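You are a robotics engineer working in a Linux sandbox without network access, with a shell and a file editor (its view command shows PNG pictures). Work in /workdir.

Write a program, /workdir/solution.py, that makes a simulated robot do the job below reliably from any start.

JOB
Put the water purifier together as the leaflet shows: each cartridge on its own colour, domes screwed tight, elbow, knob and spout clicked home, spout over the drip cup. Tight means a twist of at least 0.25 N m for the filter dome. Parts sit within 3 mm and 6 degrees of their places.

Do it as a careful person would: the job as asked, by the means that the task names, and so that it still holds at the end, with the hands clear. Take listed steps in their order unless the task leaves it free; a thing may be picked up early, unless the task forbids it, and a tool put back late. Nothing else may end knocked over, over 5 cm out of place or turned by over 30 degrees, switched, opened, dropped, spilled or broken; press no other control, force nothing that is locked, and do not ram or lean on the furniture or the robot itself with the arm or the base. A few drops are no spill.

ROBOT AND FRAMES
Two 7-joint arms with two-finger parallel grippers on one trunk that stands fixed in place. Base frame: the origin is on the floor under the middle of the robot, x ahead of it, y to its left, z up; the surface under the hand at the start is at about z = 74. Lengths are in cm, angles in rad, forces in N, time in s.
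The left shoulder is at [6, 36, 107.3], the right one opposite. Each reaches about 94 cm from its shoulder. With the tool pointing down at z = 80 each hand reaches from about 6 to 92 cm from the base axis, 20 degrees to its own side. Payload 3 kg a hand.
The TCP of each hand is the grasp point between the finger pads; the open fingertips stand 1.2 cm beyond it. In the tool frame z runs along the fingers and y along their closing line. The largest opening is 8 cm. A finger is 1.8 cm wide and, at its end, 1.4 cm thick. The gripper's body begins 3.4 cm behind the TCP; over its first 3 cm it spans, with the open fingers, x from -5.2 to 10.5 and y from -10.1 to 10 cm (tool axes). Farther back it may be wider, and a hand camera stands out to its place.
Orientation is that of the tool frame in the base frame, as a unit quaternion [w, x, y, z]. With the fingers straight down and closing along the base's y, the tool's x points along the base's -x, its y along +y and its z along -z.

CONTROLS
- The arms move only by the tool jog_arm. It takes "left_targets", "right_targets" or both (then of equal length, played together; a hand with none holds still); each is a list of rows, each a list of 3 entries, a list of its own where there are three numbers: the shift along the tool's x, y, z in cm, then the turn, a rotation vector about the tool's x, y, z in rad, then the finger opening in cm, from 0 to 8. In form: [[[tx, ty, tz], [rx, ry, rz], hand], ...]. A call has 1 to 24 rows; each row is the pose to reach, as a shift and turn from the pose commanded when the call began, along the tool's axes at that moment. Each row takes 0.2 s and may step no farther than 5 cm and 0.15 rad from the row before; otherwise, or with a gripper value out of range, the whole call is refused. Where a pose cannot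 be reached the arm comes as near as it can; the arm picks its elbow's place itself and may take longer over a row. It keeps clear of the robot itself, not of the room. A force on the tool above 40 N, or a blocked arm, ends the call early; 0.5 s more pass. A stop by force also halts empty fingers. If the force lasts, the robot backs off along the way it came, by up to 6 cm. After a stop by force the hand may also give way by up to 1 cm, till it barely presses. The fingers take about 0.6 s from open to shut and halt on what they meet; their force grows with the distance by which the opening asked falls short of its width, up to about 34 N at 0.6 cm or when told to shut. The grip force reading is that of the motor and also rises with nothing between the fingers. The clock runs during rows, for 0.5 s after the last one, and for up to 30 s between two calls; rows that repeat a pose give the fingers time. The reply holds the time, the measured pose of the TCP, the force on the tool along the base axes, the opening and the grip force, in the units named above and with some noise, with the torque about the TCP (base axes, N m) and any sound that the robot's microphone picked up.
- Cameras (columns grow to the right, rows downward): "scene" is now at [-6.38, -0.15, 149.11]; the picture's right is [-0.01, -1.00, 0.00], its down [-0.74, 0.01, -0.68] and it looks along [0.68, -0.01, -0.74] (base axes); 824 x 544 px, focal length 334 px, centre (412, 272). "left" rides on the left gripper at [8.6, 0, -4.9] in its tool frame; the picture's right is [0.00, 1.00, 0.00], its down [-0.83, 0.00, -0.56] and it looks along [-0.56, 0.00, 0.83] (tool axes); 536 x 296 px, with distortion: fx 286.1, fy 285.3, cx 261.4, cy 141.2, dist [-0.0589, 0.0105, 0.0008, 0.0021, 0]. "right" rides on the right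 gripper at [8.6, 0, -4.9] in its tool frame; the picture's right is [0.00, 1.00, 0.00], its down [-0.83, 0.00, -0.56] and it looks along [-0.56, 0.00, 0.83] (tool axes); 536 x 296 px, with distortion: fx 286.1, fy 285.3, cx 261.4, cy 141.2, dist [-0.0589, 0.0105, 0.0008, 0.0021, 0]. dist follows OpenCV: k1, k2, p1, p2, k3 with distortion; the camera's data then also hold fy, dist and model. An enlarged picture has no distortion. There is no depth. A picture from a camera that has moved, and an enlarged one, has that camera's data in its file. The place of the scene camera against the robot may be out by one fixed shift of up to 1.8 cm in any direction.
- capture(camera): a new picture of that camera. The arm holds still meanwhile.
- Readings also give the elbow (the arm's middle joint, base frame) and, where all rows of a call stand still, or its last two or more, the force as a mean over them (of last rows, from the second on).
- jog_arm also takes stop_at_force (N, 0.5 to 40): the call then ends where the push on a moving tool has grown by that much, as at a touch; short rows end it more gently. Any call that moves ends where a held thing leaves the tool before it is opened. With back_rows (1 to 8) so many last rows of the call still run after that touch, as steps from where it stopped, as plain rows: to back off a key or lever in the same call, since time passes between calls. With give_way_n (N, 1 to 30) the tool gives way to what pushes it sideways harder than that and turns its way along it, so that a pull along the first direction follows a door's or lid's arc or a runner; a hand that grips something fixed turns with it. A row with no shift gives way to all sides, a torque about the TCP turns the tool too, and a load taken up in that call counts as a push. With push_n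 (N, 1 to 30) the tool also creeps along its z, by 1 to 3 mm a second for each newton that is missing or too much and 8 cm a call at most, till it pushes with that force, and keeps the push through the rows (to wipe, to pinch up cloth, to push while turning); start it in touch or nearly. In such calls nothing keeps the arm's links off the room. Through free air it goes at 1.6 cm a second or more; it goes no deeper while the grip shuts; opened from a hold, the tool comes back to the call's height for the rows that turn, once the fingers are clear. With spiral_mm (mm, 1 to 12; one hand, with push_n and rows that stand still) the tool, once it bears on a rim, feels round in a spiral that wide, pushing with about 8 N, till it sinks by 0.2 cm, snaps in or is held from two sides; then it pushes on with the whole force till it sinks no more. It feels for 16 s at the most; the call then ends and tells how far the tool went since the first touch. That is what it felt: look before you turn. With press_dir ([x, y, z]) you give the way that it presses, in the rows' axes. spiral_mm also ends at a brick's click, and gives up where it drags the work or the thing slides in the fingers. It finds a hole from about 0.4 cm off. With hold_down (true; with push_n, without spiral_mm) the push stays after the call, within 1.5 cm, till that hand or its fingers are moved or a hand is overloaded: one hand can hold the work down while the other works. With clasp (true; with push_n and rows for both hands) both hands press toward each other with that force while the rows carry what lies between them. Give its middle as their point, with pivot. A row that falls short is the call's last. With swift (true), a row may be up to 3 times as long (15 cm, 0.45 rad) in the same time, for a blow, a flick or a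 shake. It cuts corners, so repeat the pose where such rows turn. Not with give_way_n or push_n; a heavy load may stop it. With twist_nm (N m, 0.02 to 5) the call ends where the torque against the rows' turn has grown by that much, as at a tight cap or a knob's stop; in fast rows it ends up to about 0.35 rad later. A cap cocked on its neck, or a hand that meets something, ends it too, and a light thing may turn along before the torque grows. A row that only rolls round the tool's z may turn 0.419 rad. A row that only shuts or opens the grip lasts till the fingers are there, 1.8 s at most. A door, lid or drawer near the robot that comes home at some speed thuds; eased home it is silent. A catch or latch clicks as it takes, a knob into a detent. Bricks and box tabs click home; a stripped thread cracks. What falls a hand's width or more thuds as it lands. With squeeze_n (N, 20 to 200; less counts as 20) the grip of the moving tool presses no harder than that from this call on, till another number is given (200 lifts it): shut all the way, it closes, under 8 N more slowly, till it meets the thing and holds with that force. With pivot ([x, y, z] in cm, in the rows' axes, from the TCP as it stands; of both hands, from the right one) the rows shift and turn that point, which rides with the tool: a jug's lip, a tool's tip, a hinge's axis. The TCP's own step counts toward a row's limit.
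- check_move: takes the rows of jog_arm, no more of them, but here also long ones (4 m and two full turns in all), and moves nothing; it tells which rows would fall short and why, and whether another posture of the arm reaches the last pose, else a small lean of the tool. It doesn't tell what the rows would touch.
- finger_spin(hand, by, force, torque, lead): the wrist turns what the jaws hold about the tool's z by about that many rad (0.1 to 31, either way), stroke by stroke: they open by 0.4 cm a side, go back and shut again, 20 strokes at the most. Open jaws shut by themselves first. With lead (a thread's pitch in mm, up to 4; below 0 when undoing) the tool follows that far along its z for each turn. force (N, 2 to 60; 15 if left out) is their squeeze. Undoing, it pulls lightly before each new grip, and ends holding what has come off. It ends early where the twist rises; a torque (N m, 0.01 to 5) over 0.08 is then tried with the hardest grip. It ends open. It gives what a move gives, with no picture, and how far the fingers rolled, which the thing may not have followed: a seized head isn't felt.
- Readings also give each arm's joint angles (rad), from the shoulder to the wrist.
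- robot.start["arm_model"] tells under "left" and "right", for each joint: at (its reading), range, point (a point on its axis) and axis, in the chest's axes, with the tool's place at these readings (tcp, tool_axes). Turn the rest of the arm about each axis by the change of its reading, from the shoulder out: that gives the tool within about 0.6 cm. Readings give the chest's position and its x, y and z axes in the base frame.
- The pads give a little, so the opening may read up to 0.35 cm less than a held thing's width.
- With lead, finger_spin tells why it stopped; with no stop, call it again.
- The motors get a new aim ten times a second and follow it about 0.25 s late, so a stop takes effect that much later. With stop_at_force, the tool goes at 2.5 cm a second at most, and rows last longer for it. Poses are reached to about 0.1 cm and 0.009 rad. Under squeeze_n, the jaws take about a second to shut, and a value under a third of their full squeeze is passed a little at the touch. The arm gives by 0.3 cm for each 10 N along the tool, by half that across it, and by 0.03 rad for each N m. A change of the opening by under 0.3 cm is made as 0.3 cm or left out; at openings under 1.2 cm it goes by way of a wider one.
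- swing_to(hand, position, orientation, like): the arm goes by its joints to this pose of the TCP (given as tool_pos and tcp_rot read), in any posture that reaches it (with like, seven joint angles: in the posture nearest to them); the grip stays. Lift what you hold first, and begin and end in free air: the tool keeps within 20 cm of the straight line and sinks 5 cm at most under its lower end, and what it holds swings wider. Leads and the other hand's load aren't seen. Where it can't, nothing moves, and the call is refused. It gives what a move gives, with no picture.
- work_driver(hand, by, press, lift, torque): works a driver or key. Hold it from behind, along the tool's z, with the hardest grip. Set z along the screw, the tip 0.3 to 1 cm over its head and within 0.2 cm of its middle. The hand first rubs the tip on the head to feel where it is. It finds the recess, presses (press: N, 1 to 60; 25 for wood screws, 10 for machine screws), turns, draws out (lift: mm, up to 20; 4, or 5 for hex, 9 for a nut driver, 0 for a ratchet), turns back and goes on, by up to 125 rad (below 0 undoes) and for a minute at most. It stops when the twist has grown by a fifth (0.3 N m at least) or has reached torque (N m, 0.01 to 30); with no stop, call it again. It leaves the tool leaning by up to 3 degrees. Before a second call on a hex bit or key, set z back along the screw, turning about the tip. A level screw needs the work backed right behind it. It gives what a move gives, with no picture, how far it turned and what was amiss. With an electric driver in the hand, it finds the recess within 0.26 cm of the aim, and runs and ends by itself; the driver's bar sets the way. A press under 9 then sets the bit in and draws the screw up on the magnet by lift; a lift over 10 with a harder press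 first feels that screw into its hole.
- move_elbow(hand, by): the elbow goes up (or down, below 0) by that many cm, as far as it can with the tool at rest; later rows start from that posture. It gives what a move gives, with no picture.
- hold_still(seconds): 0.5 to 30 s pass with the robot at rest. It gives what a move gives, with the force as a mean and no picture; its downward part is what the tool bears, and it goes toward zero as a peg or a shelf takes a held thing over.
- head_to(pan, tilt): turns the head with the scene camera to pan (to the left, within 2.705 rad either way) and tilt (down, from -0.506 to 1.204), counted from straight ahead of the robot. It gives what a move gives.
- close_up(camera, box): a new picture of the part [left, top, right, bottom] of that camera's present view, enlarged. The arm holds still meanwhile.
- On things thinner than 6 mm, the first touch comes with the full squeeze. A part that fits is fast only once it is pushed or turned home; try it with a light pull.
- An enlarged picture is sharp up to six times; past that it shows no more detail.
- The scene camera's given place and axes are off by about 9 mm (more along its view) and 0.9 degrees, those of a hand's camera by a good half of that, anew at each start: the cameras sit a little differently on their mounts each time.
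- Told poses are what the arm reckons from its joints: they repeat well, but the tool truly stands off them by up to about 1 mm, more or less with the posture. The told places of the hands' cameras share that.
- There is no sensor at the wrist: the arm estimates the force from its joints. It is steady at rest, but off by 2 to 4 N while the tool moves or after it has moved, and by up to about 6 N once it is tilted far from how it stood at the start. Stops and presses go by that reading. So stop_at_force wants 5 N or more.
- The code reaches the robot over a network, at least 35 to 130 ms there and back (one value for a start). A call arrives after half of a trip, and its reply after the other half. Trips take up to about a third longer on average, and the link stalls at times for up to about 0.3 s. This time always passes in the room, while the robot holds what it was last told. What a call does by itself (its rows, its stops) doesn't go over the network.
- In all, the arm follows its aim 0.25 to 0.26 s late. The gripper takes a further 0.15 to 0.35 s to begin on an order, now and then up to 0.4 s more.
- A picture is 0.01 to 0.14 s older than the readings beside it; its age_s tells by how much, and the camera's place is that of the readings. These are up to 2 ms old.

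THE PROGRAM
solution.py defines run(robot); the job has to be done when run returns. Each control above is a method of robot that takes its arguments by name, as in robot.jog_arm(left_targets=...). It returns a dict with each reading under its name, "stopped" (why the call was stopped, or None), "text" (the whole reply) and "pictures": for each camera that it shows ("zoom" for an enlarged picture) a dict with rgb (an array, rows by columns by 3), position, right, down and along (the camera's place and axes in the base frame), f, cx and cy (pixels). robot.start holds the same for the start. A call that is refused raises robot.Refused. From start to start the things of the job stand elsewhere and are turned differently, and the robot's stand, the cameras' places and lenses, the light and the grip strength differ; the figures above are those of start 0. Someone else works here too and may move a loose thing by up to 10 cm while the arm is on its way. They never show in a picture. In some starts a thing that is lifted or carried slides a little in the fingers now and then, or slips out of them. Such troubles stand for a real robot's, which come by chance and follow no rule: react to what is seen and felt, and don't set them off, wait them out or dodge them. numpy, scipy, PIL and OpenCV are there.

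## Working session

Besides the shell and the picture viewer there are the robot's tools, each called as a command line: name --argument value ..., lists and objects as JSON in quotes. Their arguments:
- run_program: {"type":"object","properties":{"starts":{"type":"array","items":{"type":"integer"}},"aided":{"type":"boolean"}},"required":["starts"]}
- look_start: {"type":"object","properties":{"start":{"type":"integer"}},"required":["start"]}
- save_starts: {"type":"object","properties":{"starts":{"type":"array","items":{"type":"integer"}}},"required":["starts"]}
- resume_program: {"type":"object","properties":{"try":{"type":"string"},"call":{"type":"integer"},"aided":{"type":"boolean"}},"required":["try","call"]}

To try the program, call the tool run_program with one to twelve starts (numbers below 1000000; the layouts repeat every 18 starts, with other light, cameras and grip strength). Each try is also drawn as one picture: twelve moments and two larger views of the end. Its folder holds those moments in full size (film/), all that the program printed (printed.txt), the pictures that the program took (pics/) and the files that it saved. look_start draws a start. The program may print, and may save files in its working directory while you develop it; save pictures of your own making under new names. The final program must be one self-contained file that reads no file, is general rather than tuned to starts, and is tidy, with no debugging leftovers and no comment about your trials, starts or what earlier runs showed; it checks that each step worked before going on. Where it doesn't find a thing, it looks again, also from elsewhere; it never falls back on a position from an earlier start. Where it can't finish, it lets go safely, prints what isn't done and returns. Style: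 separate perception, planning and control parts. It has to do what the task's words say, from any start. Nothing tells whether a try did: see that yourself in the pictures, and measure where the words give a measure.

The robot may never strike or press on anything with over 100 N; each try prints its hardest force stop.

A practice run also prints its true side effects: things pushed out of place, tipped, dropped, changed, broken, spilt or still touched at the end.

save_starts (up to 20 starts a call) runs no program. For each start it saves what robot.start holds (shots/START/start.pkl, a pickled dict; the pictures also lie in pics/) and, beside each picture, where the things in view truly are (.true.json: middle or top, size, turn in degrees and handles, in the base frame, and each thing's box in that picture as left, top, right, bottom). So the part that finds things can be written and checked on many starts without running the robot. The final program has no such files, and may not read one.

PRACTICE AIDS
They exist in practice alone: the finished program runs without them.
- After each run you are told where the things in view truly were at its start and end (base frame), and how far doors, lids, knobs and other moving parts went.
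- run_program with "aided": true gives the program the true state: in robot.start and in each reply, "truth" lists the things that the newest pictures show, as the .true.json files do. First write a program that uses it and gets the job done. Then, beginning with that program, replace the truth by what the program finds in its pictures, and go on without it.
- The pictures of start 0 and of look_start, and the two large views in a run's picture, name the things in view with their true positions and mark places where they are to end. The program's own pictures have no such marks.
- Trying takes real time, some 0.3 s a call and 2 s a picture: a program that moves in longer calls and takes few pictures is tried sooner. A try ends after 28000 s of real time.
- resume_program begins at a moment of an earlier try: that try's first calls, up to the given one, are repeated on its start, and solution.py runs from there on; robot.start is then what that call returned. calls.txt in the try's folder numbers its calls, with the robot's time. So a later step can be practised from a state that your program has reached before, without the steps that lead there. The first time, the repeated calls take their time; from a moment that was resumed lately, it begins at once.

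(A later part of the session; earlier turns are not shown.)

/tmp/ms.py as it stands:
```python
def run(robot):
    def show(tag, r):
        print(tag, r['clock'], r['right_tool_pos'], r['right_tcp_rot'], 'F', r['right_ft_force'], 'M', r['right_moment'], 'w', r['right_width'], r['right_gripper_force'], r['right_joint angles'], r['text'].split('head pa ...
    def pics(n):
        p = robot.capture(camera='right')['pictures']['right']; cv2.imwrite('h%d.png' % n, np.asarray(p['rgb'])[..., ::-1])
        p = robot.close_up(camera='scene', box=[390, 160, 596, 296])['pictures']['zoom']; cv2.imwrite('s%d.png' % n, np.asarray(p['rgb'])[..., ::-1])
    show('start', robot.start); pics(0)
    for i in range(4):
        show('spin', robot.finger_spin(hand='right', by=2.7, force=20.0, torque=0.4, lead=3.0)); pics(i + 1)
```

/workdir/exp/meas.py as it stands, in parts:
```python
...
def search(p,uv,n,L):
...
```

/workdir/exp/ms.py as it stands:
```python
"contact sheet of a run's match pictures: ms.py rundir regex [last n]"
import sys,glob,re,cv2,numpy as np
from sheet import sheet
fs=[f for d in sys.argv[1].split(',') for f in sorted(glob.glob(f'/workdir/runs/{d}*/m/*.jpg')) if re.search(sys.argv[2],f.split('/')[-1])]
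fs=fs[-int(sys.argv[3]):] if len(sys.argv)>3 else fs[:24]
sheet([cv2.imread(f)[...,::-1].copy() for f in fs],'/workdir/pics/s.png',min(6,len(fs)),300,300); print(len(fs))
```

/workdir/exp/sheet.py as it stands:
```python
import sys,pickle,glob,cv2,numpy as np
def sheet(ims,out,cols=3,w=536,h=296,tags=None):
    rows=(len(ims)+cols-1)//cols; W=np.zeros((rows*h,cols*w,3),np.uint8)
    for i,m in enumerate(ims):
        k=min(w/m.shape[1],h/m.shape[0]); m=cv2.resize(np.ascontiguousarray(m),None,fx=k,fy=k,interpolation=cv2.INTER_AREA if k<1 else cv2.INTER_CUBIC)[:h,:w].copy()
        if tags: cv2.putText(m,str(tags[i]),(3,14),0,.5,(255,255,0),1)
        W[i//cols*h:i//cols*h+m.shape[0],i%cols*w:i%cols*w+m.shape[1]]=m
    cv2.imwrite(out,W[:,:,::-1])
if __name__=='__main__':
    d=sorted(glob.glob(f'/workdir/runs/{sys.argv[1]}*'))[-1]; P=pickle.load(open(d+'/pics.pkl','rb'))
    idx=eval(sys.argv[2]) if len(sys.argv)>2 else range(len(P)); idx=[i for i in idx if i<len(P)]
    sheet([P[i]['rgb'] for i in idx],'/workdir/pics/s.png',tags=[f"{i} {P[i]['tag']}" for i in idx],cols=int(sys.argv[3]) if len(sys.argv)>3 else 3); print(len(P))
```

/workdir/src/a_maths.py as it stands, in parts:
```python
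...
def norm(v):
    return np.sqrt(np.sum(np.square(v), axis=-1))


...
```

```bash
cd /workdir && grep "in hand" runs/0[23][4-9]_start*/log.txt | python3 -c "
import sys,re,numpy as np
n=0
for l in sys.stdin:
    m=re.search(r'moved (\[.*\])',l)
    if not m: continue
    o=np.array(eval(m[1])); n+=1
    if np.linalg.norm(o[:3])>.25 or np.linalg.norm(o[3:])>3.5: print(l[5:].strip().replace('/log.txt:',' ').replace('in hand ',''))
print(n)" | cut -c1-170; sed -n '/^def judged/,$p' src/e_fit.py | head -120
```

```text
025_start42  725 #129 stopper 0.43 sh0.93 sn0.52 e5747579 [0.84, -0.07, 1.77] tilt 162 moved [0.27, -0.07, 0.2, 0.9, -1.85, -0.3]
025_start50  763 #128 stopper 0.43 sh0.89 sn0.56 e5757579 [0.81, 0.01, 1.64] tilt 165 moved [0.24, 0.01, 0.07, -0.84, -5.1, 0.26]
026_start50  255 #65 sealing ring 0.59 sh0.68 sn0.82 e9898997 [0.08, 2.51, 1.05] tilt 176 moved [0.08, -0.04, 0.04, -1.24, -4.08, -0.1]
026_start50  264 #67 sealing ring 0.67 sh0.78 sn0.90 e9898998 [-0.11, 2.56, 1.38] tilt 179 moved [-0.19, 0.06, 0.34, 0.06, 3.6, -0.82]
026_start50 1697 #207 filter dome 0.17 sh0.59 sn0.89 e7605726 [-3.51, -0.0, 2.2] tilt 123 moved [0.56, -0.0, -0.15, -0.33, 2.54, -0.19]
028_start59  269 #48 sealing ring 0.65 sh0.80 sn0.88 e9899998 [-0.27, 2.68, 1.29] tilt 178 moved [-0.27, 0.13, 0.28, -2.34, 0.21, 1.86]
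028_start59  374 #70 sealing ring 0.63 sh0.80 sn0.90 e9899988 [-0.26, 2.64, 1.19] tilt 178 moved [-0.26, 0.09, 0.18, -1.96, 0.13, 0.56]
028_start59 2945 #222 filter dome 0.49 sh0.69 sn0.65 e7697689 [3.07, 0.12, 3.55] tilt 135 moved [-0.26, 0.12, 0.22, 0.49, -0.44, 1.36]
028_start64  737 #125 stopper 0.49 sh0.53 sn0.89 e9708999 [-0.83, -0.05, 1.22] tilt 131 moved [0.23, -0.05, -0.16, 0.13, -9.28, -2.35]
028_start64 3722 #313 spout 0.49 sh0.69 sn0.89 e8769979 [-0.2, -2.89, 0.81] tilt 75 moved [0.1, 0.06, 0.48, -3.9, 3.86, 0.91]
028_start64 3810 #322 spout 0.47 sh0.60 sn0.79 e9088997 [-0.34, -2.95, 0.31] tilt 119 moved [0.1, -0.02, 0.27, 0.76, 5.54, 0.81]
028_start68  572 #106 black cartridge 0.50 sh0.74 sn0.75 e9547896 [0.13, -0.06, 3.45] tilt 175 moved [0.09, -0.03, 0.35, -0.54, -4.45, 0.99]
028_start68  709 #128 stopper 0.52 sh0.78 sn0.75 e7667789 [-0.8, -0.06, 2.5] tilt 167 moved [-0.84, -0.04, 1.0, 0.61, 12.28, -0.18]
028_start68 2797 #253 knob 0.60 sh1.00 sn0.47 e7576799 [-0.32, -0.08, 1.36] tilt 154 moved [-0.45, -0.08, 0.75, 1.89, 13.45, 0.45]
034_start54  343 #57 sealing ring 0.47 sh0.68 sn0.74 e9899976 [0.05, -2.49, 0.99] tilt 176 moved [0.05, 0.06, -0.02, 0.69, -4.16, 0.05]
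034_start54  355 #60 sealing ring 0.70 sh0.79 sn0.93 e9898999 [-0.05, -2.54, 1.3] tilt 179 moved [-0.1, -0.05, 0.31, -0.2, 5.03, 0.0]
034_start55 1244 #189 stopper 0.49 sh0.61 sn0.82 e9999969 [-0.67, -0.05, 1.76] tilt 164 moved [-0.03, -0.0, 0.09, -0.16, 3.82, -0.05]
034_start55 2456 #265 filter dome 0.22 sh0.65 sn0.77 e0866448 [-3.74, -0.01, 2.17] tilt 120 moved [0.33, -0.01, -0.18, -0.31, -0.22, -0.54]
034_start70  647 #111 white cartridge 0.41 sh0.56 sn0.85 e8708689 [0.17, -0.03, 2.84] tilt 179 moved [0.17, -0.03, -0.21, 0.14, 1.05, -0.0]
034_start70 1254 #197 filter dome 0.21 sh0.59 sn1.00 e6676039 [-3.67, 0.0, 2.2] tilt 119 moved [0.4, 0.0, -0.15, 0.11, -0.64, 0.19]
034_start70 2643 #275 filter dome 0.27 sh0.56 sn0.93 e6677049 [-3.7, 0.01, 2.17] tilt 120 moved [0.37, 0.01, -0.18, 0.12, -0.37, 0.21]
035_start72 2521 #253 knob 0.51 sh1.00 sn0.81 e9888959 [0.48, 0.02, 0.43] tilt 155 moved [0.17, 0.02, -0.23, 0.31, -0.2, -0.14]
035_start76  282 #49 sealing ring 0.63 sh0.76 sn0.87 e9798998 [-0.16, 2.54, 1.27] tilt 179 moved [-0.16, -0.01, 0.26, -0.68, 0.28, 0.0]
035_start76  456 #88 white cartridge 0.40 sh0.54 sn0.96 e9706589 [0.04, -0.03, 2.75] tilt 178 moved [0.04, -0.03, -0.3, 0.17, 1.79, -0.0]
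035_start76 2552 #273 filter dome 0.18 sh0.56 sn0.85 e6770526 [-3.64, -0.0, 2.15] tilt 120 moved [0.43, -0.0, -0.2, -0.09, -0.03, -0.16]
035_start81 2835 #276 knob 0.68 sh1.00 sn0.60 e9787989 [0.0, -0.01, 0.96] tilt 155 moved [-0.3, -0.01, 0.3, -0.21, -0.07, 0.09]
035_start87  354 #62 sealing ring 0.50 sh0.81 sn0.86 e9799976 [-0.07, 2.58, 1.25] tilt 180 moved [-0.07, 0.03, 0.24, -0.37, 0.2, 0.0]
036_start91 1134 #176 stopper 0.45 sh0.96 sn0.95 e9988848 [0.7, -0.03, 2.02] tilt 160 moved [0.2, 0.05, 0.38, -0.05, 0.24, 0.02]
036_start91 1416 #209 filter dome 0.37 sh0.47 sn0.72 e9897967 [3.88, -0.03, 2.64] tilt 121 moved [-0.14, -0.01, 0.22, 0.03, -1.61, -0.06]
036_start92 2672 #258 knob 0.50 sh0.51 sn0.96 e9909999 [0.46, 0.01, 0.46] tilt 156 moved [0.16, 0.01, -0.2, -0.09, -1.22, 0.04]
036_start92 3155 #320 spout 0.45 sh0.54 sn0.91 e8980996 [-0.55, 2.91, 0.13] tilt 129 moved [-0.14, -0.01, 0.11, 0.36, 5.87, -0.48]
036_start93  365 #51 sealing ring 0.53 sh0.72 sn0.90 e9890988 [0.03, 2.51, 1.36] tilt 179 moved [0.03, -0.04, 0.35, -0.56, 0.48, 0.0]
036_start93 2878 #272 hose elbow 0.67 sh0.89 sn0.97 e9998979 [0.03, -0.02, 1.88] tilt 144 moved [0.05, -0.02, 0.28, -0.11, -1.85, 0.25]
036_start93 3504 #359 spout 0.70 sh0.97 sn0.70 e9978698 [2.64, -0.05, 4.72] tilt 179 moved [0.01, -0.05, 0.3, 0.27, -1.17, -0.61]
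036_start93 3517 #362 spout 0.73 sh0.91 sn0.98 e9998898 [2.79, -0.11, 4.2] tilt 179 moved [0.16, -0.06, -0.52, 0.13, 0.73, -0.56]
036_start97  885 #153 stopper 0.47 sh0.51 sn0.79 e9868979 [-0.56, -0.03, 0.88] tilt 131 moved [0.57, -0.0, -0.42, -0.08, -8.64, -0.09]
036_start97 1080 #159 stopper 0.58 sh0.42 sn0.84 e9999999 [-1.21, -0.03, 1.21] tilt 132 moved [-0.67, 0.02, 0.36, 0.19, 1.46, 0.2]
036_start97 1128 #161 stopper 0.17 sh0.34 sn0.74 e6502739 [-1.54, -0.04, 0.65] tilt 127 moved [-0.32, -0.01, -0.56, -0.02, -5.49, -0.03]
036_start97 1879 #244 black cartridge 0.46 sh0.49 sn0.98 e9908997 [-0.13, -0.03, 1.42] tilt 179 moved [0.02, -0.02, -1.66, -0.32, -0.1, -0.01]
036_start97 1894 #245 black cartridge 0.41 sh0.46 sn0.91 e9709997 [-0.09, 0.0, 0.8] tilt 179 moved [0.04, 0.03, -0.62, -0.34, -0.03, -0.01]
036_start98 2111 #245 filter dome 0.26 sh0.29 sn0.85 e0984079 [4.85, -0.04, -0.26] tilt 89 moved [0.15, -0.04, -0.26, -0.0, 0.89, -0.04]
036_start98 2187 #253 filter dome 0.16 sh0.54 sn0.88 e6006728 [-3.69, 0.0, 2.17] tilt 119 moved [0.38, 0.0, -0.18, 0.01, -0.52, 0.02]
036_start98 3165 #356 spout 0.73 sh0.96 sn0.91 e9899998 [2.68, 0.01, 4.16] tilt 180 moved [0.05, 0.01, -0.26, -0.29, 0.38, 0.3]
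1001
def judged(shape, frame, views, tolerance=0.1):
    score, share = scores(shape, frame[None], views, tolerance)
    return Match(frame, float(score[0]), float(share[0]))


def best_fit(shape, guesses, views, spread, count=4):
    """The best match that grows from the best few of the guesses, which may be off by the spread."""
    coarse = max(1.2 * spread[0], 0.15)
    values = scores(shape, guesses, views, coarse)[0]
    tolerances = np.geomspace(coarse, 0.12, 5 if coarse < 0.6 else 7)
    starts = climb(shape, distinct(shape, guesses, values, count, 0.6 + 0.1 * shape.size), views, spread, tolerances)
    values = scores(shape, starts, views, 0.12)[0]
    fits = [refine(shape, start, views, 1.5 * np.asarray(spread)) for start in starts[values >= 0.8 * values.max()]]
    return max((judged(shape, frame, views) for frame in fits), key=lambda match: match.score)


def wary_fit(shape, expected, guesses, views, spread, widest):
    """The match near the expected pose, unless one that grows from the guesses fits the edges clearly better."""
    starts = distinct(shape, guesses, scores(shape, guesses, views, 0.15)[0], 8, 0.3)
    fits = [refine(shape, expected, views, spread)] + [refine(shape, start, views, widest, expected) for start in (expected, *starts)]
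    worths = [closeness(shape, fit, views) - 0.06 * norm(misplacement(shape, fit, expected) * (1, 1, 1, 5, 5, 5)) for fit in fits]
    worths[0] += 0.07
    return judged(shape, fits[np.argmax(worths)], views)
```

```bash
cd /workdir/exp && python3 ms.py 036_start97 "inhand_1(50|53|55|57|59|61)"
```

```text
6
```

View /workdir/pics/s.png

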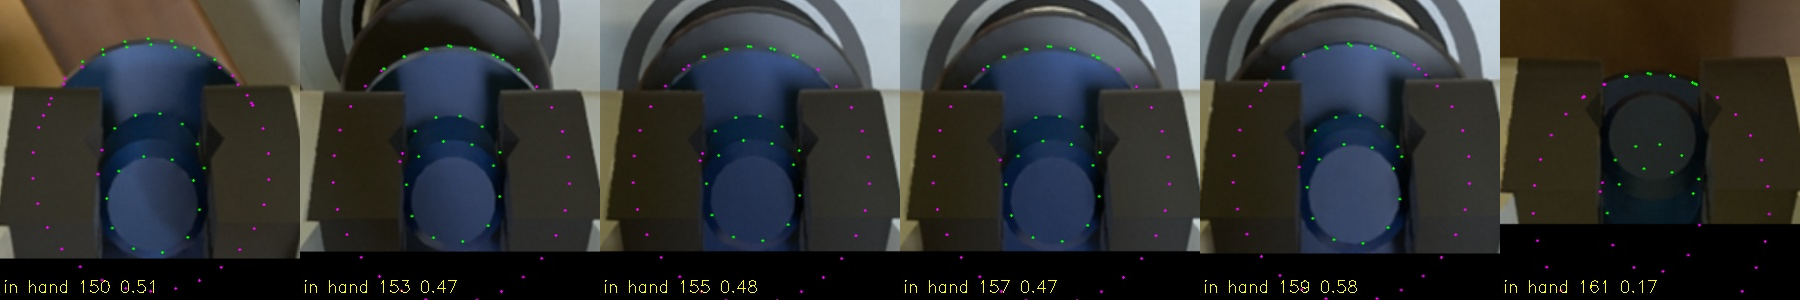

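```bash
cd /workdir && sed -n '1,/^def judged/p' src/e_fit.py
```

```text
# ======================================================================================
# Perception: matching shapes to pictures
# ======================================================================================

# Lowest and highest brightness, warmth and greenness of each colour, counted from the table's.
TONE_RANGES = {
    "white": ((0.25, -0.6, 0.06), (3.0, -0.1, 0.2)),
    "black": ((-5.0, -0.7, 0.04), (-0.42, 0.15, 0.2)),
    "slate": ((-5.0, -0.7, 0.04), (0.3, 0.15, 0.2)),
    "orange": ((-2.0, 0.5, -0.22), (1.0, 3.0, 0.04)),
    "blue": ((-2.0, -4.0, 0.08), (0.7, -0.9, 1.0)),
    "red": ((-2.0, 0.3, -1.0), (0.7, 2.0, -0.26)),
    "deck": ((0.3, -0.8, 0.08), (1.2, -0.48, 0.2)),
    "wood": ((-0.1, 0.0, 0.055), (0.7, 0.6, 0.13)),
    "metal": ((-2.0, -0.6, 0.08), (2.0, 0.3, 0.3)),
    "glass": ((-0.6, -0.65, 0.06), (0.5, -0.15, 0.25)),
    "felt": ((-0.25, -0.52, 0.06), (0.85, 0.05, 0.15)),
    "table": ((-0.9, -0.2, -0.05), (0.35, 0.3, 0.025)),
}
TONE_LOW, TONE_HIGH = (np.array([TONE_RANGES[colour][end] for colour in COLOURS], np.float32) for end in (0, 1))
SHEEN = np.float32([{"metal": 0.7, "glass": 0.5, "white": 0.2}.get(colour, 0) for colour in COLOURS])   # takes any tone
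TONE_SLACK = np.array([0.25, 0.12, 0.035], np.float32)

GROUPS = np.r_[np.arange(0, EDGE_COUNT + 1, 16), EDGE_COUNT + SKIN_COUNT, EDGE_COUNT + SKIN_COUNT + HALO_COUNT]

Match = namedtuple("Match", "pose score share")       # share: how much of the shape was in sight
Sightings = namedtuple("Sightings", "view points planes weights")
RANDOM = np.random.default_rng(0)


def likeness(view, tones, colours):
    """How well tones from the view fit colours (given by their numbers), from 0 to 1."""
    tones = tones - view.table_tone
    outside = np.maximum(TONE_LOW[colours] - tones, tones - TONE_HIGH[colours]) / TONE_SLACK
    return np.clip(1 - np.maximum(np.maximum(outside[..., 0], outside[..., 1]), outside[..., 2]), 0, 1)


def evidence(shape, poses, view, tolerance):
    """For each pose the support by each sector of the edges, by skin and by halo, and the share of each that is in sight."""
    template, poses = shape.as_seen(poses, view.eye)
    local = (inverse(view.frame) @ poses).astype(np.float32)
    points = local[:, :3, :3] @ template.points + local[:, :3, 3:]
    tangents = local[:, :3, :3] @ template.tangents
    depth = np.maximum(points[:, 2], 1e-3)
    flat = points[:, :2] / depth[:, None]
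    row, column, seen = view.cells(np.moveaxis(flat, 1, 2) * np.float32(view.f) + view.middle.astype(np.float32), depth)
    run = tangents[:, :2] - flat[:, :, :EDGE_COUNT] * tangents[:, 2:]
    way = np.round(np.arctan2(run[:, 1], run[:, 0]) * (EDGE_WAYS / np.pi)).astype(np.int32) % EDGE_WAYS
    edges = view.edge_map(np.hypot(tolerance, shape.blur) * view.f / np.median(local[:, 2, 3].clip(5)))
    support = np.empty(seen.shape, np.float32)
    support[:, :EDGE_COUNT] = edges[way, row[:, :EDGE_COUNT], column[:, :EDGE_COUNT]] / np.float32(255)
    support[:, EDGE_COUNT:] = likeness(view, view.tones[row[:, EDGE_COUNT:], column[:, EDGE_COUNT:]], template.colours)
    support[:, EDGE_COUNT:] = np.maximum(np.abs(support[:, EDGE_COUNT:] - (np.arange(SKIN_COUNT + HALO_COUNT) >= SKIN_COUNT)),
                                         SHEEN[template.colours])
    return np.stack([np.add.reduceat(values, GROUPS[:-1], 1, np.float32) / np.diff(GROUPS) for values in (support * seen, seen)])


def scores(shape, poses, views, tolerance):
    """How well each pose fits the views (0 to 1), and how much of the shape the best view has in sight."""
    total, share = np.zeros((2, len(poses), len(GROUPS) - 1)), np.zeros(len(poses))
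    for view, start in itertools.product(views, range(0, len(poses), 2000)):
        some = np.s_[start:start + 2000]
        found = evidence(shape, poses[some], view, tolerance)
        total[:, some] += found
        share[some] = np.maximum(share[some], found[1, :, :-2].mean(1))
    doubt = 0.08 * len(views) + 0.3 * (1 - share[:, None])
    *sectors, skin, halo = ((total[0] + doubt * (0.3, 0.3, 0.3, 0.3, 0.3, 0.4, 0.7)) / (total[1] + doubt)).T
    edges = np.exp(np.mean(np.log(np.add(sectors, 0.03)), 0)) - 0.03
    return edges * (0.15 + 0.85 * skin) * (0.6 + 0.4 * halo), share


def distinct(shape, poses, values, count, apart):
    """The best poses that differ from each other by that much at some point of the shape."""
    probes = shape.centre + shape.size * np.array([EZ, -EZ] + ([] if shape.fold > 1 else [EX]))
    order = np.argsort(-values)
    marks, chosen = apply(poses[order], probes), []
    while len(order) and len(chosen) < count:
        chosen.append(order[0])
        keep = norm(marks - marks[0]).max(1) > apart
        order, marks = order[keep], marks[keep]
    return poses[chosen]


def climb(shape, poses, views, spread, tolerances, crowd=100):
    """Improves each pose by sampling round it; the spread gives shifts and turns along the base's axes."""
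    spread = np.asarray(spread, float)
    centres = apply(poses, shape.centre)[:, None]
    mean, sigma = np.zeros((len(poses), 1, 6)), np.tile(spread, (len(poses), 1, 1))
    rows, best = np.arange(len(poses))[:, None], np.zeros((len(poses), 1, 6))
    for tolerance in tolerances:
        steps = np.concatenate([best, mean, mean + sigma * RANDOM.normal(size=(len(poses), crowd, 6))], 1)
        tried = nudged(poses[:, None], steps, centres)
        values = scores(shape, tried.reshape(-1, 4, 4), views, tolerance)[0]
        values = values.reshape(steps.shape[:2]) * (1 - 0.004 * np.sum((steps / (spread + 1e-9)) ** 2, -1))
        order = np.argsort(-values, 1)
        elite = steps[rows, order[:, :crowd // 10]]
        best, mean = elite[:, :1], elite.mean(1, keepdims=True)
        sigma = 0.75 * elite.std(1, keepdims=True) + 0.2 * sigma
    return tried[rows[:, 0], order[:, 0]]


def sightings(shape, frame, view, reach):
    """Finds the shape's edges in the view, within reach of where the pose puts them."""
    edges = shape.outline(apply(inverse(frame), view.eye))
    edges = edges[(edges[:, 6] > 0) & view.shows(apply(frame, edges[:, :3]))]
    if len(edges) < 6:
        return Sightings(view, np.zeros((0, 3)), np.zeros((0, 3)), np.zeros(0))
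    pixels, depth = view.project(apply(frame, edges[:, :3]))
    along = unit(view.project(apply(frame, edges[:, :3] + 0.01 * edges[:, 3:6]))[0] - pixels)
    across, scale = along[:, ::-1] * (1, -1), view.f / np.median(depth)
    span = max(2.0, reach * scale)
    offsets, profile = np.arange(-span - 1, span + 1.01, 0.5), 0
    for shift in (-2, -1, 0, 1, 2):
        grid = (pixels[:, None] + offsets[:, None] * across[:, None] + shift * along[:, None]).astype(np.float32)
        profile += cv2.remap(view.contrast, grid[..., 0], grid[..., 1], cv2.INTER_LINEAR, None, cv2.BORDER_REPLICATE)
    slope = norm(profile[:, 2:] - profile[:, :-2]) / 5
    before, crest, after = slope[:, :-2], slope[:, 1:-1], slope[:, 2:]
    merit = np.sqrt(crest) * np.exp(-(offsets[2:-2] / span) ** 2) * ((crest >= after) & (crest > before))
    pick = np.arange(len(edges)), merit.argmax(1)
    fine = 0.25 * (before - after)[pick] / np.minimum((before - 2 * crest + after)[pick], -1e-9)
    found = pixels + (offsets[2:-2][pick[1]] + np.clip(fine, -0.5, 0.5))[:, None] * across
    planes = unit(np.cross(np.column_stack([(found - view.middle) / view.f, np.ones(len(found))]),
                           np.column_stack([along, np.zeros(len(found))])))
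    weights = ramp(crest[pick], 0.012, 0.05) * (merit[pick] > 0)
    return Sightings(view, edges[:, :3], planes, weights / (0.02 + 0.6 / scale) ** 2 * min(1, 50 / len(edges)))


def misses(frame, seen):
    """By how many cm the shape's edges miss the edges that were seen."""
    return np.sum(apply(inverse(seen.view.frame) @ frame, seen.points) * seen.planes, -1)


def offset_of(frame, reference, centre):
    """The shift of the centre and the turn that lead from the reference to the pose."""
    return np.r_[apply(frame, centre) - apply(reference, centre), turn_vector(frame[:3, :3] @ reference[:3, :3].T)]


def misplacement(shape, frame, place):
    """The shift and the turn by which a pose is off a place, leaving out turns that do not matter."""
    return offset_of(unspun(frame, place) if shape.fold > 1 else frame, place, shape.centre)


def adjust(shape, frame, all_seen, prior, spread, tolerance, camera=None):
    """The pose that best explains the sightings; with a camera, its mount's error is found as well."""
    stiffness = 1 / np.maximum(np.r_[spread, camera.mount_spread if camera else np.zeros(6)], 1e-5) ** 2
    for softness in (3, 2, 1, 1):
        centre = apply(frame, shape.centre)
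        drift = offset_of(camera.mount_error, np.eye(4), np.zeros(3)) if camera else np.zeros(6)
        normal, pull = np.diag(stiffness), -stiffness * np.r_[offset_of(frame, prior, shape.centre), drift]
        for seen in all_seen:
            points, planes = apply(frame, seen.points), seen.planes @ seen.view.frame[:3, :3].T
            told_points, told_planes = (vectors @ seen.view.told[:3, :3] for vectors in (points - seen.view.eye, planes))
            mine = seen.view.camera is camera
            rows = np.hstack([planes, np.cross(points - centre, planes),
                              -told_planes * mine, -np.cross(told_points, told_planes) * mine])
            miss = misses(frame, seen)
            weights = seen.weights / (1 + (miss / (softness * max(tolerance, 0.7 / seen.view.scale_at(centre)))) ** 2) ** 2
            normal, pull = normal + rows.T @ (rows * weights[:, None]), pull - rows.T @ (weights * miss)
        step = np.linalg.solve(normal, pull)
        frame = nudged(frame, step[:6], centre)
        if camera:
            camera.mount_error = nudged(camera.mount_error, step[6:])
    return frame


def refine(shape, frame, views, spread, prior=None, reaches=(0.25, 0.15, 0.08, 0.06), camera=None):
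    """Fits the pose finely to the edges in the views; it may stray from the prior by about the spread."""
    prior = frame if prior is None else prior
    for reach in reaches:
        all_seen = [sightings(shape, frame, view, reach) for view in views]
        frame = adjust(shape, frame, all_seen, prior, spread, reach / 3, camera)
    return frame


def edge_misses(shape, frame, view, reach):
    """By how many cm each edge of the shape misses an edge in the view; endless where there is none."""
    seen = sightings(shape, frame, view, reach)
    return np.where(seen.weights > 0, np.abs(misses(frame, seen)), np.inf)


def snugness(shape, frame, views):
    """The share of the shape's edges that lie right on an edge in the views."""
    hits = np.concatenate([edge_misses(shape, frame, view, 0.25) < max(0.05 + shape.blur / 4, 0.8 / view.scale_at(frame[:3, 3]))
                           for view in views])
    return hits.mean() if len(hits) else 0.0


def closeness(shape, frame, views):
    """Like snugness, but fine enough to tell two good fits apart."""
    offsets = np.concatenate([edge_misses(shape, frame, view, 0.15) for view in views]) / (0.03 + shape.blur / 15)
    return np.mean(1 / (1 + offsets ** 2)) if len(offsets) else 0.0


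def judged(shape, frame, views, tolerance=0.1):
```

```bash
cd /workdir/exp && grep -l "held_fit\|wary_fit" *.py; sed -n 58,135p ../src/c_parts.py; sed -n 236,255p ../src/c_parts.py
```

```text
t2.py
t3.py


def cartridge_shape(end_colour, side_colour):
    top = CARTRIDGE_HEIGHT
    shape = Shape(ROUND).lathe([(1.85, 0), (1.85, top - 0.1)], side_colour, soft=(1,))
    shape.lathe([(1.85, top - 0.1), (1.77, top), (0.78, top)], end_colour, soft=(0,))
    shape.lathe([(1.85, 0), (0.78, 0)], end_colour, soft=(0,))
    shape.lathe([(0.78, top), (0.62, top - 0.25), (0.62, 0.25), (0.78, 0)], soft=(0, 1, 2, 3))
    return shape.finish(cylinder(1.85, 0, top))


def stopper_shape():
    profile = [(0, -1), (0.4, -1), (0.56, -0.8), (0.56, 0), (1.5, 0), (1.5, 0.4), (0.65, 0.4), (0.65, 1.5),
               (0.52, 1.65), (0, 1.65)]
    return Shape(ROUND).lathe(profile, "blue", soft=(2, 7)).finish(
        cylinder(0.45, -1, 0), cylinder(1.5, 0, 0.4), cylinder(0.62, 0.4, 1.62))


def dome_shape():
    shape = Shape(ROUND).lathe([(2.3, 1.8), (2.3, 0), (2.79, 0), (2.79, 1.8), (2.3, 1.8)], "white", soft=(4,))
    shape.lathe([(2.5, 1.8), (2.5, 9.86)], "glass", soft=(0, 1), opaque=False)
    shape.lathe([(0, 9.86), (2.71, 9.86), (2.71, 12.0), (2.41, DOME_HEIGHT), (0, DOME_HEIGHT)], "white", soft=(2,))
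    return shape.finish(cylinder(2.77, 0, DOME_HEIGHT))


def knob_shape():
    shape = Shape(ROUND).lathe([(0.42, 1.2), (0.42, 0), (1.46, 0), (1.46, 1.75), (1.17, 1.95), (0, 1.95)], "red",
                              soft=(0, 3))
    return shape.finish(cylinder(1.46, 0, 1.95))


def elbow_shape():
    outlet = frame_along(EX, (0, 0, 2.2))
    shape = Shape().lathe([(0, -1.2), (0.45, -1.2), (0.59, -0.9), (0.59, 0), (1.05, 0), (1.05, 3.03), (0.8, 3.3),
                           (0, 3.3)], "blue", soft=(2,))
    shape.lathe([(0.8, 0.7), (0.8, 2.4), (0.67, 2.4)], "blue", outlet, soft=(0, 2))
    shape.lathe([(0.67, 2.4), (0.67, 2.8), (0, 2.8)], "white", outlet, soft=(0,))
    return shape.finish(cylinder(0.55, -1.2, 0), cylinder(1.05, 0, 3.3), cylinder(0.78, 0, 2.8, outlet))


def cup_shape():
    profile = [(0, 0), (2.7, 0), (2.7, CUP_HEIGHT), (2.4, CUP_HEIGHT), (2.4, 0.4), (0, 0.4)]
    return Shape(ROUND).lathe(profile, "slate").finish(cylinder(2.7, 0, CUP_HEIGHT))


def grid_shape():
    profile = [(0, 0), (2.3, 0), (2.3, GRID_STEP), (2.7, GRID_STEP), (2.7, 0.9), (0.6, 0.9), (0.6, 2.0), (0.48, 2.15),
               (0, 2.15)]
    shape = Shape(12).lathe(profile, "metal", soft=(1, 2, 5, 6))
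    for frame, z in itertools.product(spin(np.arange(12) * np.pi / 6), (0, 0.9)):
        shape.circle(0.22, z, frame @ pose((1.47, 0, 0)))
    return shape.finish(cylinder(2.3, 0, GRID_STEP), cylinder(2.7, GRID_STEP, 0.9), cylinder(0.6, 0.9, 2.15))


def spout_shape():
    shape = Shape(blur=0.3).lathe([(0, -1.2), (0.4, -1.2), (0.55, -0.9), (0.55, 0), (2.1, 0), (2.1, 0.32), (1.15, 0.32),
                           (1.15, 2.23), (0.9, 2.43), (0, 2.43)], "metal", soft=(2, 3, 6, 7))
    rise = [(1.95 * (1 - np.cos(a)), 0, 8.55 + 1.95 * np.sin(a)) for a in np.radians([0, 30, 60, 90])]
    fall = [(6.26 + 1.24 * np.sin(a), 0, 9.26 + 1.24 * np.cos(a)) for a in np.radians([0, 45, 90])]
    line = np.array([(0, 0, 2.43), *rise, *fall, (7.5, 0, 8.15)])
    solids = [cylinder(0.5, -1.2, 0), cylinder(2.1, 0, 0.32), cylinder(1.15, 0.32, 2.43)]
    for index, (start, end) in enumerate(zip(line, line[1:])):
        frame, length = frame_along(end - start, start), norm(end - start)
        shape.lathe([(0.45, 0), (0.45, length)], "metal", frame, soft=(0,) if index == len(line) - 2 else (0, 1))
        solids.append(cylinder(0.45, 0, length, frame))
    return shape.finish(*solids)


# A grip: the tool's pose on the part, the width held, the opening to come and go with, how far the hand
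# backs off along its fingers before it rises, how much it is disliked, and whether it may put the part home.
Grip = namedtuple("Grip", "frame width opening back cost final")
SHUT = Grip(np.eye(4), 0.0, 0.0, 0.0, 0.0, False)
DOWN = pose(axes=np.diag([-1.0, 1.0, -1.0]))


def grip(height, lean, width, room, final=False, cost=0.0, out=0.0, side=0.0, bearing=0, back=0.0):
    """A grip across the part's axis. The hand leans from that axis by so many degrees, below 0 with its camera under."""
    frame = spin(np.radians(bearing)) @ pose((out * np.sign(lean), side, height)) @ spin(np.radians(lean), EY) @ DOWN
def neck_grips():
    grips = [grip(0.1, lean, 4.5, 2.0, bearing=bearing) for bearing in range(0, 360, 30) for lean in (0, -20, 20)]
    return [each._replace(frame=neck @ each.frame) for neck in NECKS for each in grips]


ELBOW_RESTS = [tilted(90 * side, EX) @ tilted(-5 * side, EZ) for side in (1, -1)]
SPOUT_RESTS = [tilted(99, EX), tilted(-99, EX)]
BASE = Kind("purifier base", base_shape(), squeeze=200, grips=neck_grips())
BOARD = Kind("board", board_shape())
BLOCK = Kind("block", holed(Shape().box((-4, -5.5, 0), (4, 5.5, 2.17), "wood"), BLOCK_HOLES))
LEAFLET = Kind("leaflet", Shape().box((-21, 0, -0.3), (21, 30, 0), "white").finish(), [tilted(60, EX)])
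RING = Kind("sealing ring", ring_shape(), squeeze=200, slack=0.6,
            grips=[grip(1.5 if lean else 1.27, lean, 0.45, 0.85, not lean, 3.0 * bool(lean), -0.2, side)
                   for side in (RING_RADIUS, -RING_RADIUS) for lean in (0, -22, 22)])
CARTRIDGES = {colour: cartridge_kind(colour, side)
              for colour, side in (("white", "felt"), ("black", "black"), ("orange", "orange"))}
STOPPER = Kind("stopper", stopper_shape(), [tilted(0), tilted(43), tilted(127), tilted(180)],
               top_grips({0: 1.75, 20: 1.98, 40: 2.0}, 1.3, 1.5, most=40)
               + side_grips(0.2, (82, 97, 112, 135), 3.0, 1.6, out=0.35, cost=0.5) + rim_grips((127, 180), 0.2, 3.0),
               squeeze=200, usual=3, flops={62: 1, 72: 1, 140: 2})
```

```bash
cd /workdir/exp && grep -n "def lathe" -A34 ../src/b_shape.py; grep -n "def outline" -A22 ../src/b_shape.py; python3 ms.py 036_start97,036_start92 "(glance|check|inhand)_1[34]._stopper" 12
```

```text
93:    def lathe(self, profile, colour=None, frame=np.eye(4), soft=(), opaque=True):
94-        """Adds a profile of (radius, z) points; the corners listed in soft show no edge."""
95-        for index, (radius, z) in enumerate(profile):
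96-            if radius > 0 and index not in soft:
97-                self.circle(radius, z, frame)
98-        for (r0, z0), (r1, z1) in zip(profile, profile[1:]):
99-            self.cones = np.vstack([self.cones, [*frame[:3, 3], *frame[:3, 2], r0, z0, r1, z1, opaque]])
100-            length = np.hypot(r1 - r0, z1 - z0)
101-            count = int(np.clip(3 * length * (r0 + r1), 6, 40))
102-            share, angles = np.linspace(0.2, 0.8, count), 2.4 * np.arange(count)
103-            radii = r0 + share * (r1 - r0)
104-            points = np.column_stack([radii * np.cos(angles), radii * np.sin(angles), z0 + share * (z1 - z0)])
105-            self.add_skin(apply(frame, points), colour if length > 0.3 else None)
106-        return self
107-
108-    def box(self, low, high, colour=None, sharp=True):
109-        """Adds a box that shows the edges of its top."""
110-        low, high = np.asarray(low, float), np.asarray(high, float)
111-        self.boxes.append((low, high))
112-        corners = np.array([(low[0], low[1], high[2]), (high[0], low[1], high[2]), high, (low[0], high[1], high[2])])
113-        for start, end in zip(corners, np.roll(corners, 1, 0)):
114-            count = max(int(norm(end - start) / 0.7), 1)
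115-            shares = (np.arange(count)[:, None] + 0.5) / count
116-            self.add_edges(start + shares * (end - start), np.tile(unit(end - start), (count, 1)), sharp)
117-        xs, ys = (np.linspace(low[i], high[i], int((high[i] - low[i]) / 2) + 3)[1:-1] for i in (0, 1))
118-        self.add_skin(np.array([(x, y, high[2]) for x in xs for y in ys]), colour)
119-        self.solids.append(cuboid(low, high))
120-        return self
121-
122-    def finish(self, *solids):
123-        """Completes the shape; the solids wrap it, for keeping clear of it."""
124-        self.solids += solids
125-        self.hull = np.vstack([hull_points(solid) for solid in self.solids])
126-        self.centre = (self.hull.min(0) + self.hull.max(0)) / 2
127-        self.size = norm(self.hull - self.centre).max()
132:    def outline(self, eye):
133-        """The edges that show from the eye, with the limbs of the round parts."""
134-        edges = [self.edges]
135-        for cone in self.cones:
136-            origin, axis, (r0, z0, r1, z1) = cone[:3], cone[3:6], cone[6:10]
137-            if abs(z1 - z0) < 0.35:
138-                continue
139-            height = (eye - origin) @ axis
140-            radial = eye - origin - height * axis
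141-            cosine = (r0 + (r1 - r0) * (height - z0) / (z1 - z0)) / max(norm(radial), 1e-6)
142-            if abs(cosine) > 0.95:
143-                continue
144-            count = int(np.clip(abs(z1 - z0) * norm(radial) / norm(eye - origin) / 0.2, 1, 20))
145-            shares = (np.arange(count)[:, None] + 0.5) / count
146-            for side in (-1, 1):
147-                out = cosine * unit(radial) + side * np.sqrt(1 - cosine ** 2) * np.cross(axis, unit(radial))
148-                start, end = origin + r0 * out + z0 * axis, origin + r1 * out + z1 * axis
149-                edges.append(np.column_stack([start + shares * (end - start),
150-                                              np.tile([*unit(end - start), 1], (count, 1))]))
151-        edges = np.vstack(edges)
152-        return edges[~self.hides(edges[:, :3], eye)]
153-
154-    def hides(self, points, eye, glass_too=False):
12
```

View /workdir/pics/s.png

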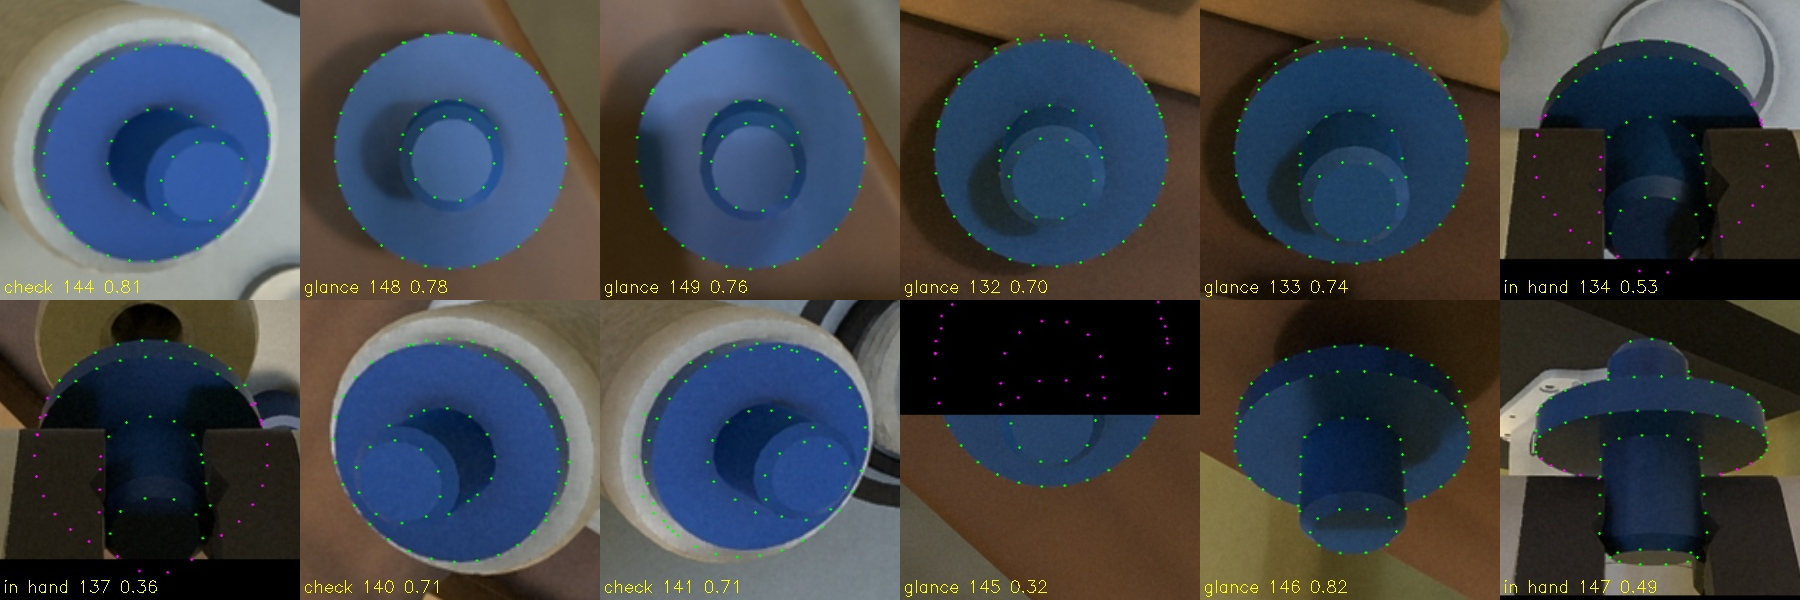

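```bash
cd /workdir/exp && cat t2.py | cut -c1-220
```

```text
from p1 import *
def inhand(run,n):
    v,W,S,d=load_view(run,n); v.told=inverse(d['tool'][d['cam']])@v.told
    return v
def ev(sh,T,v):
    e=evidence(sh,T[None],v,.1); return ''.join(str(min(9,int(10*x))) for x in e[0,0]/(e[1,0]+1e-9))
if __name__=='__main__':
    sh=STOPPER.shape; T0=inverse(STOPPER.grips[0].frame); ims=[]
    for n in (125,128):
        v=inhand('028_start68',n); sp=np.array([0.12, 0.04, 0.12, 0.015, 0.04, 0.015])
        for nm,T in (('nom',T0),('near',refine(sh,T0,[v],sp)),('held',held_fit(sh,T0,v).pose)):
            print(n,nm,'%.2f'%judged(sh,T,[v]).score,'%.2f'%snugness(sh,T,[v]),ev(sh,T,v),offset_of(T,T0,sh.centre)*[1,1,1,57,57,57],v.table_tone)
            ims.append(draw(v,[(sh,T)]))
    sheet(ims,'/workdir/pics/s.png',3,536,294)
```

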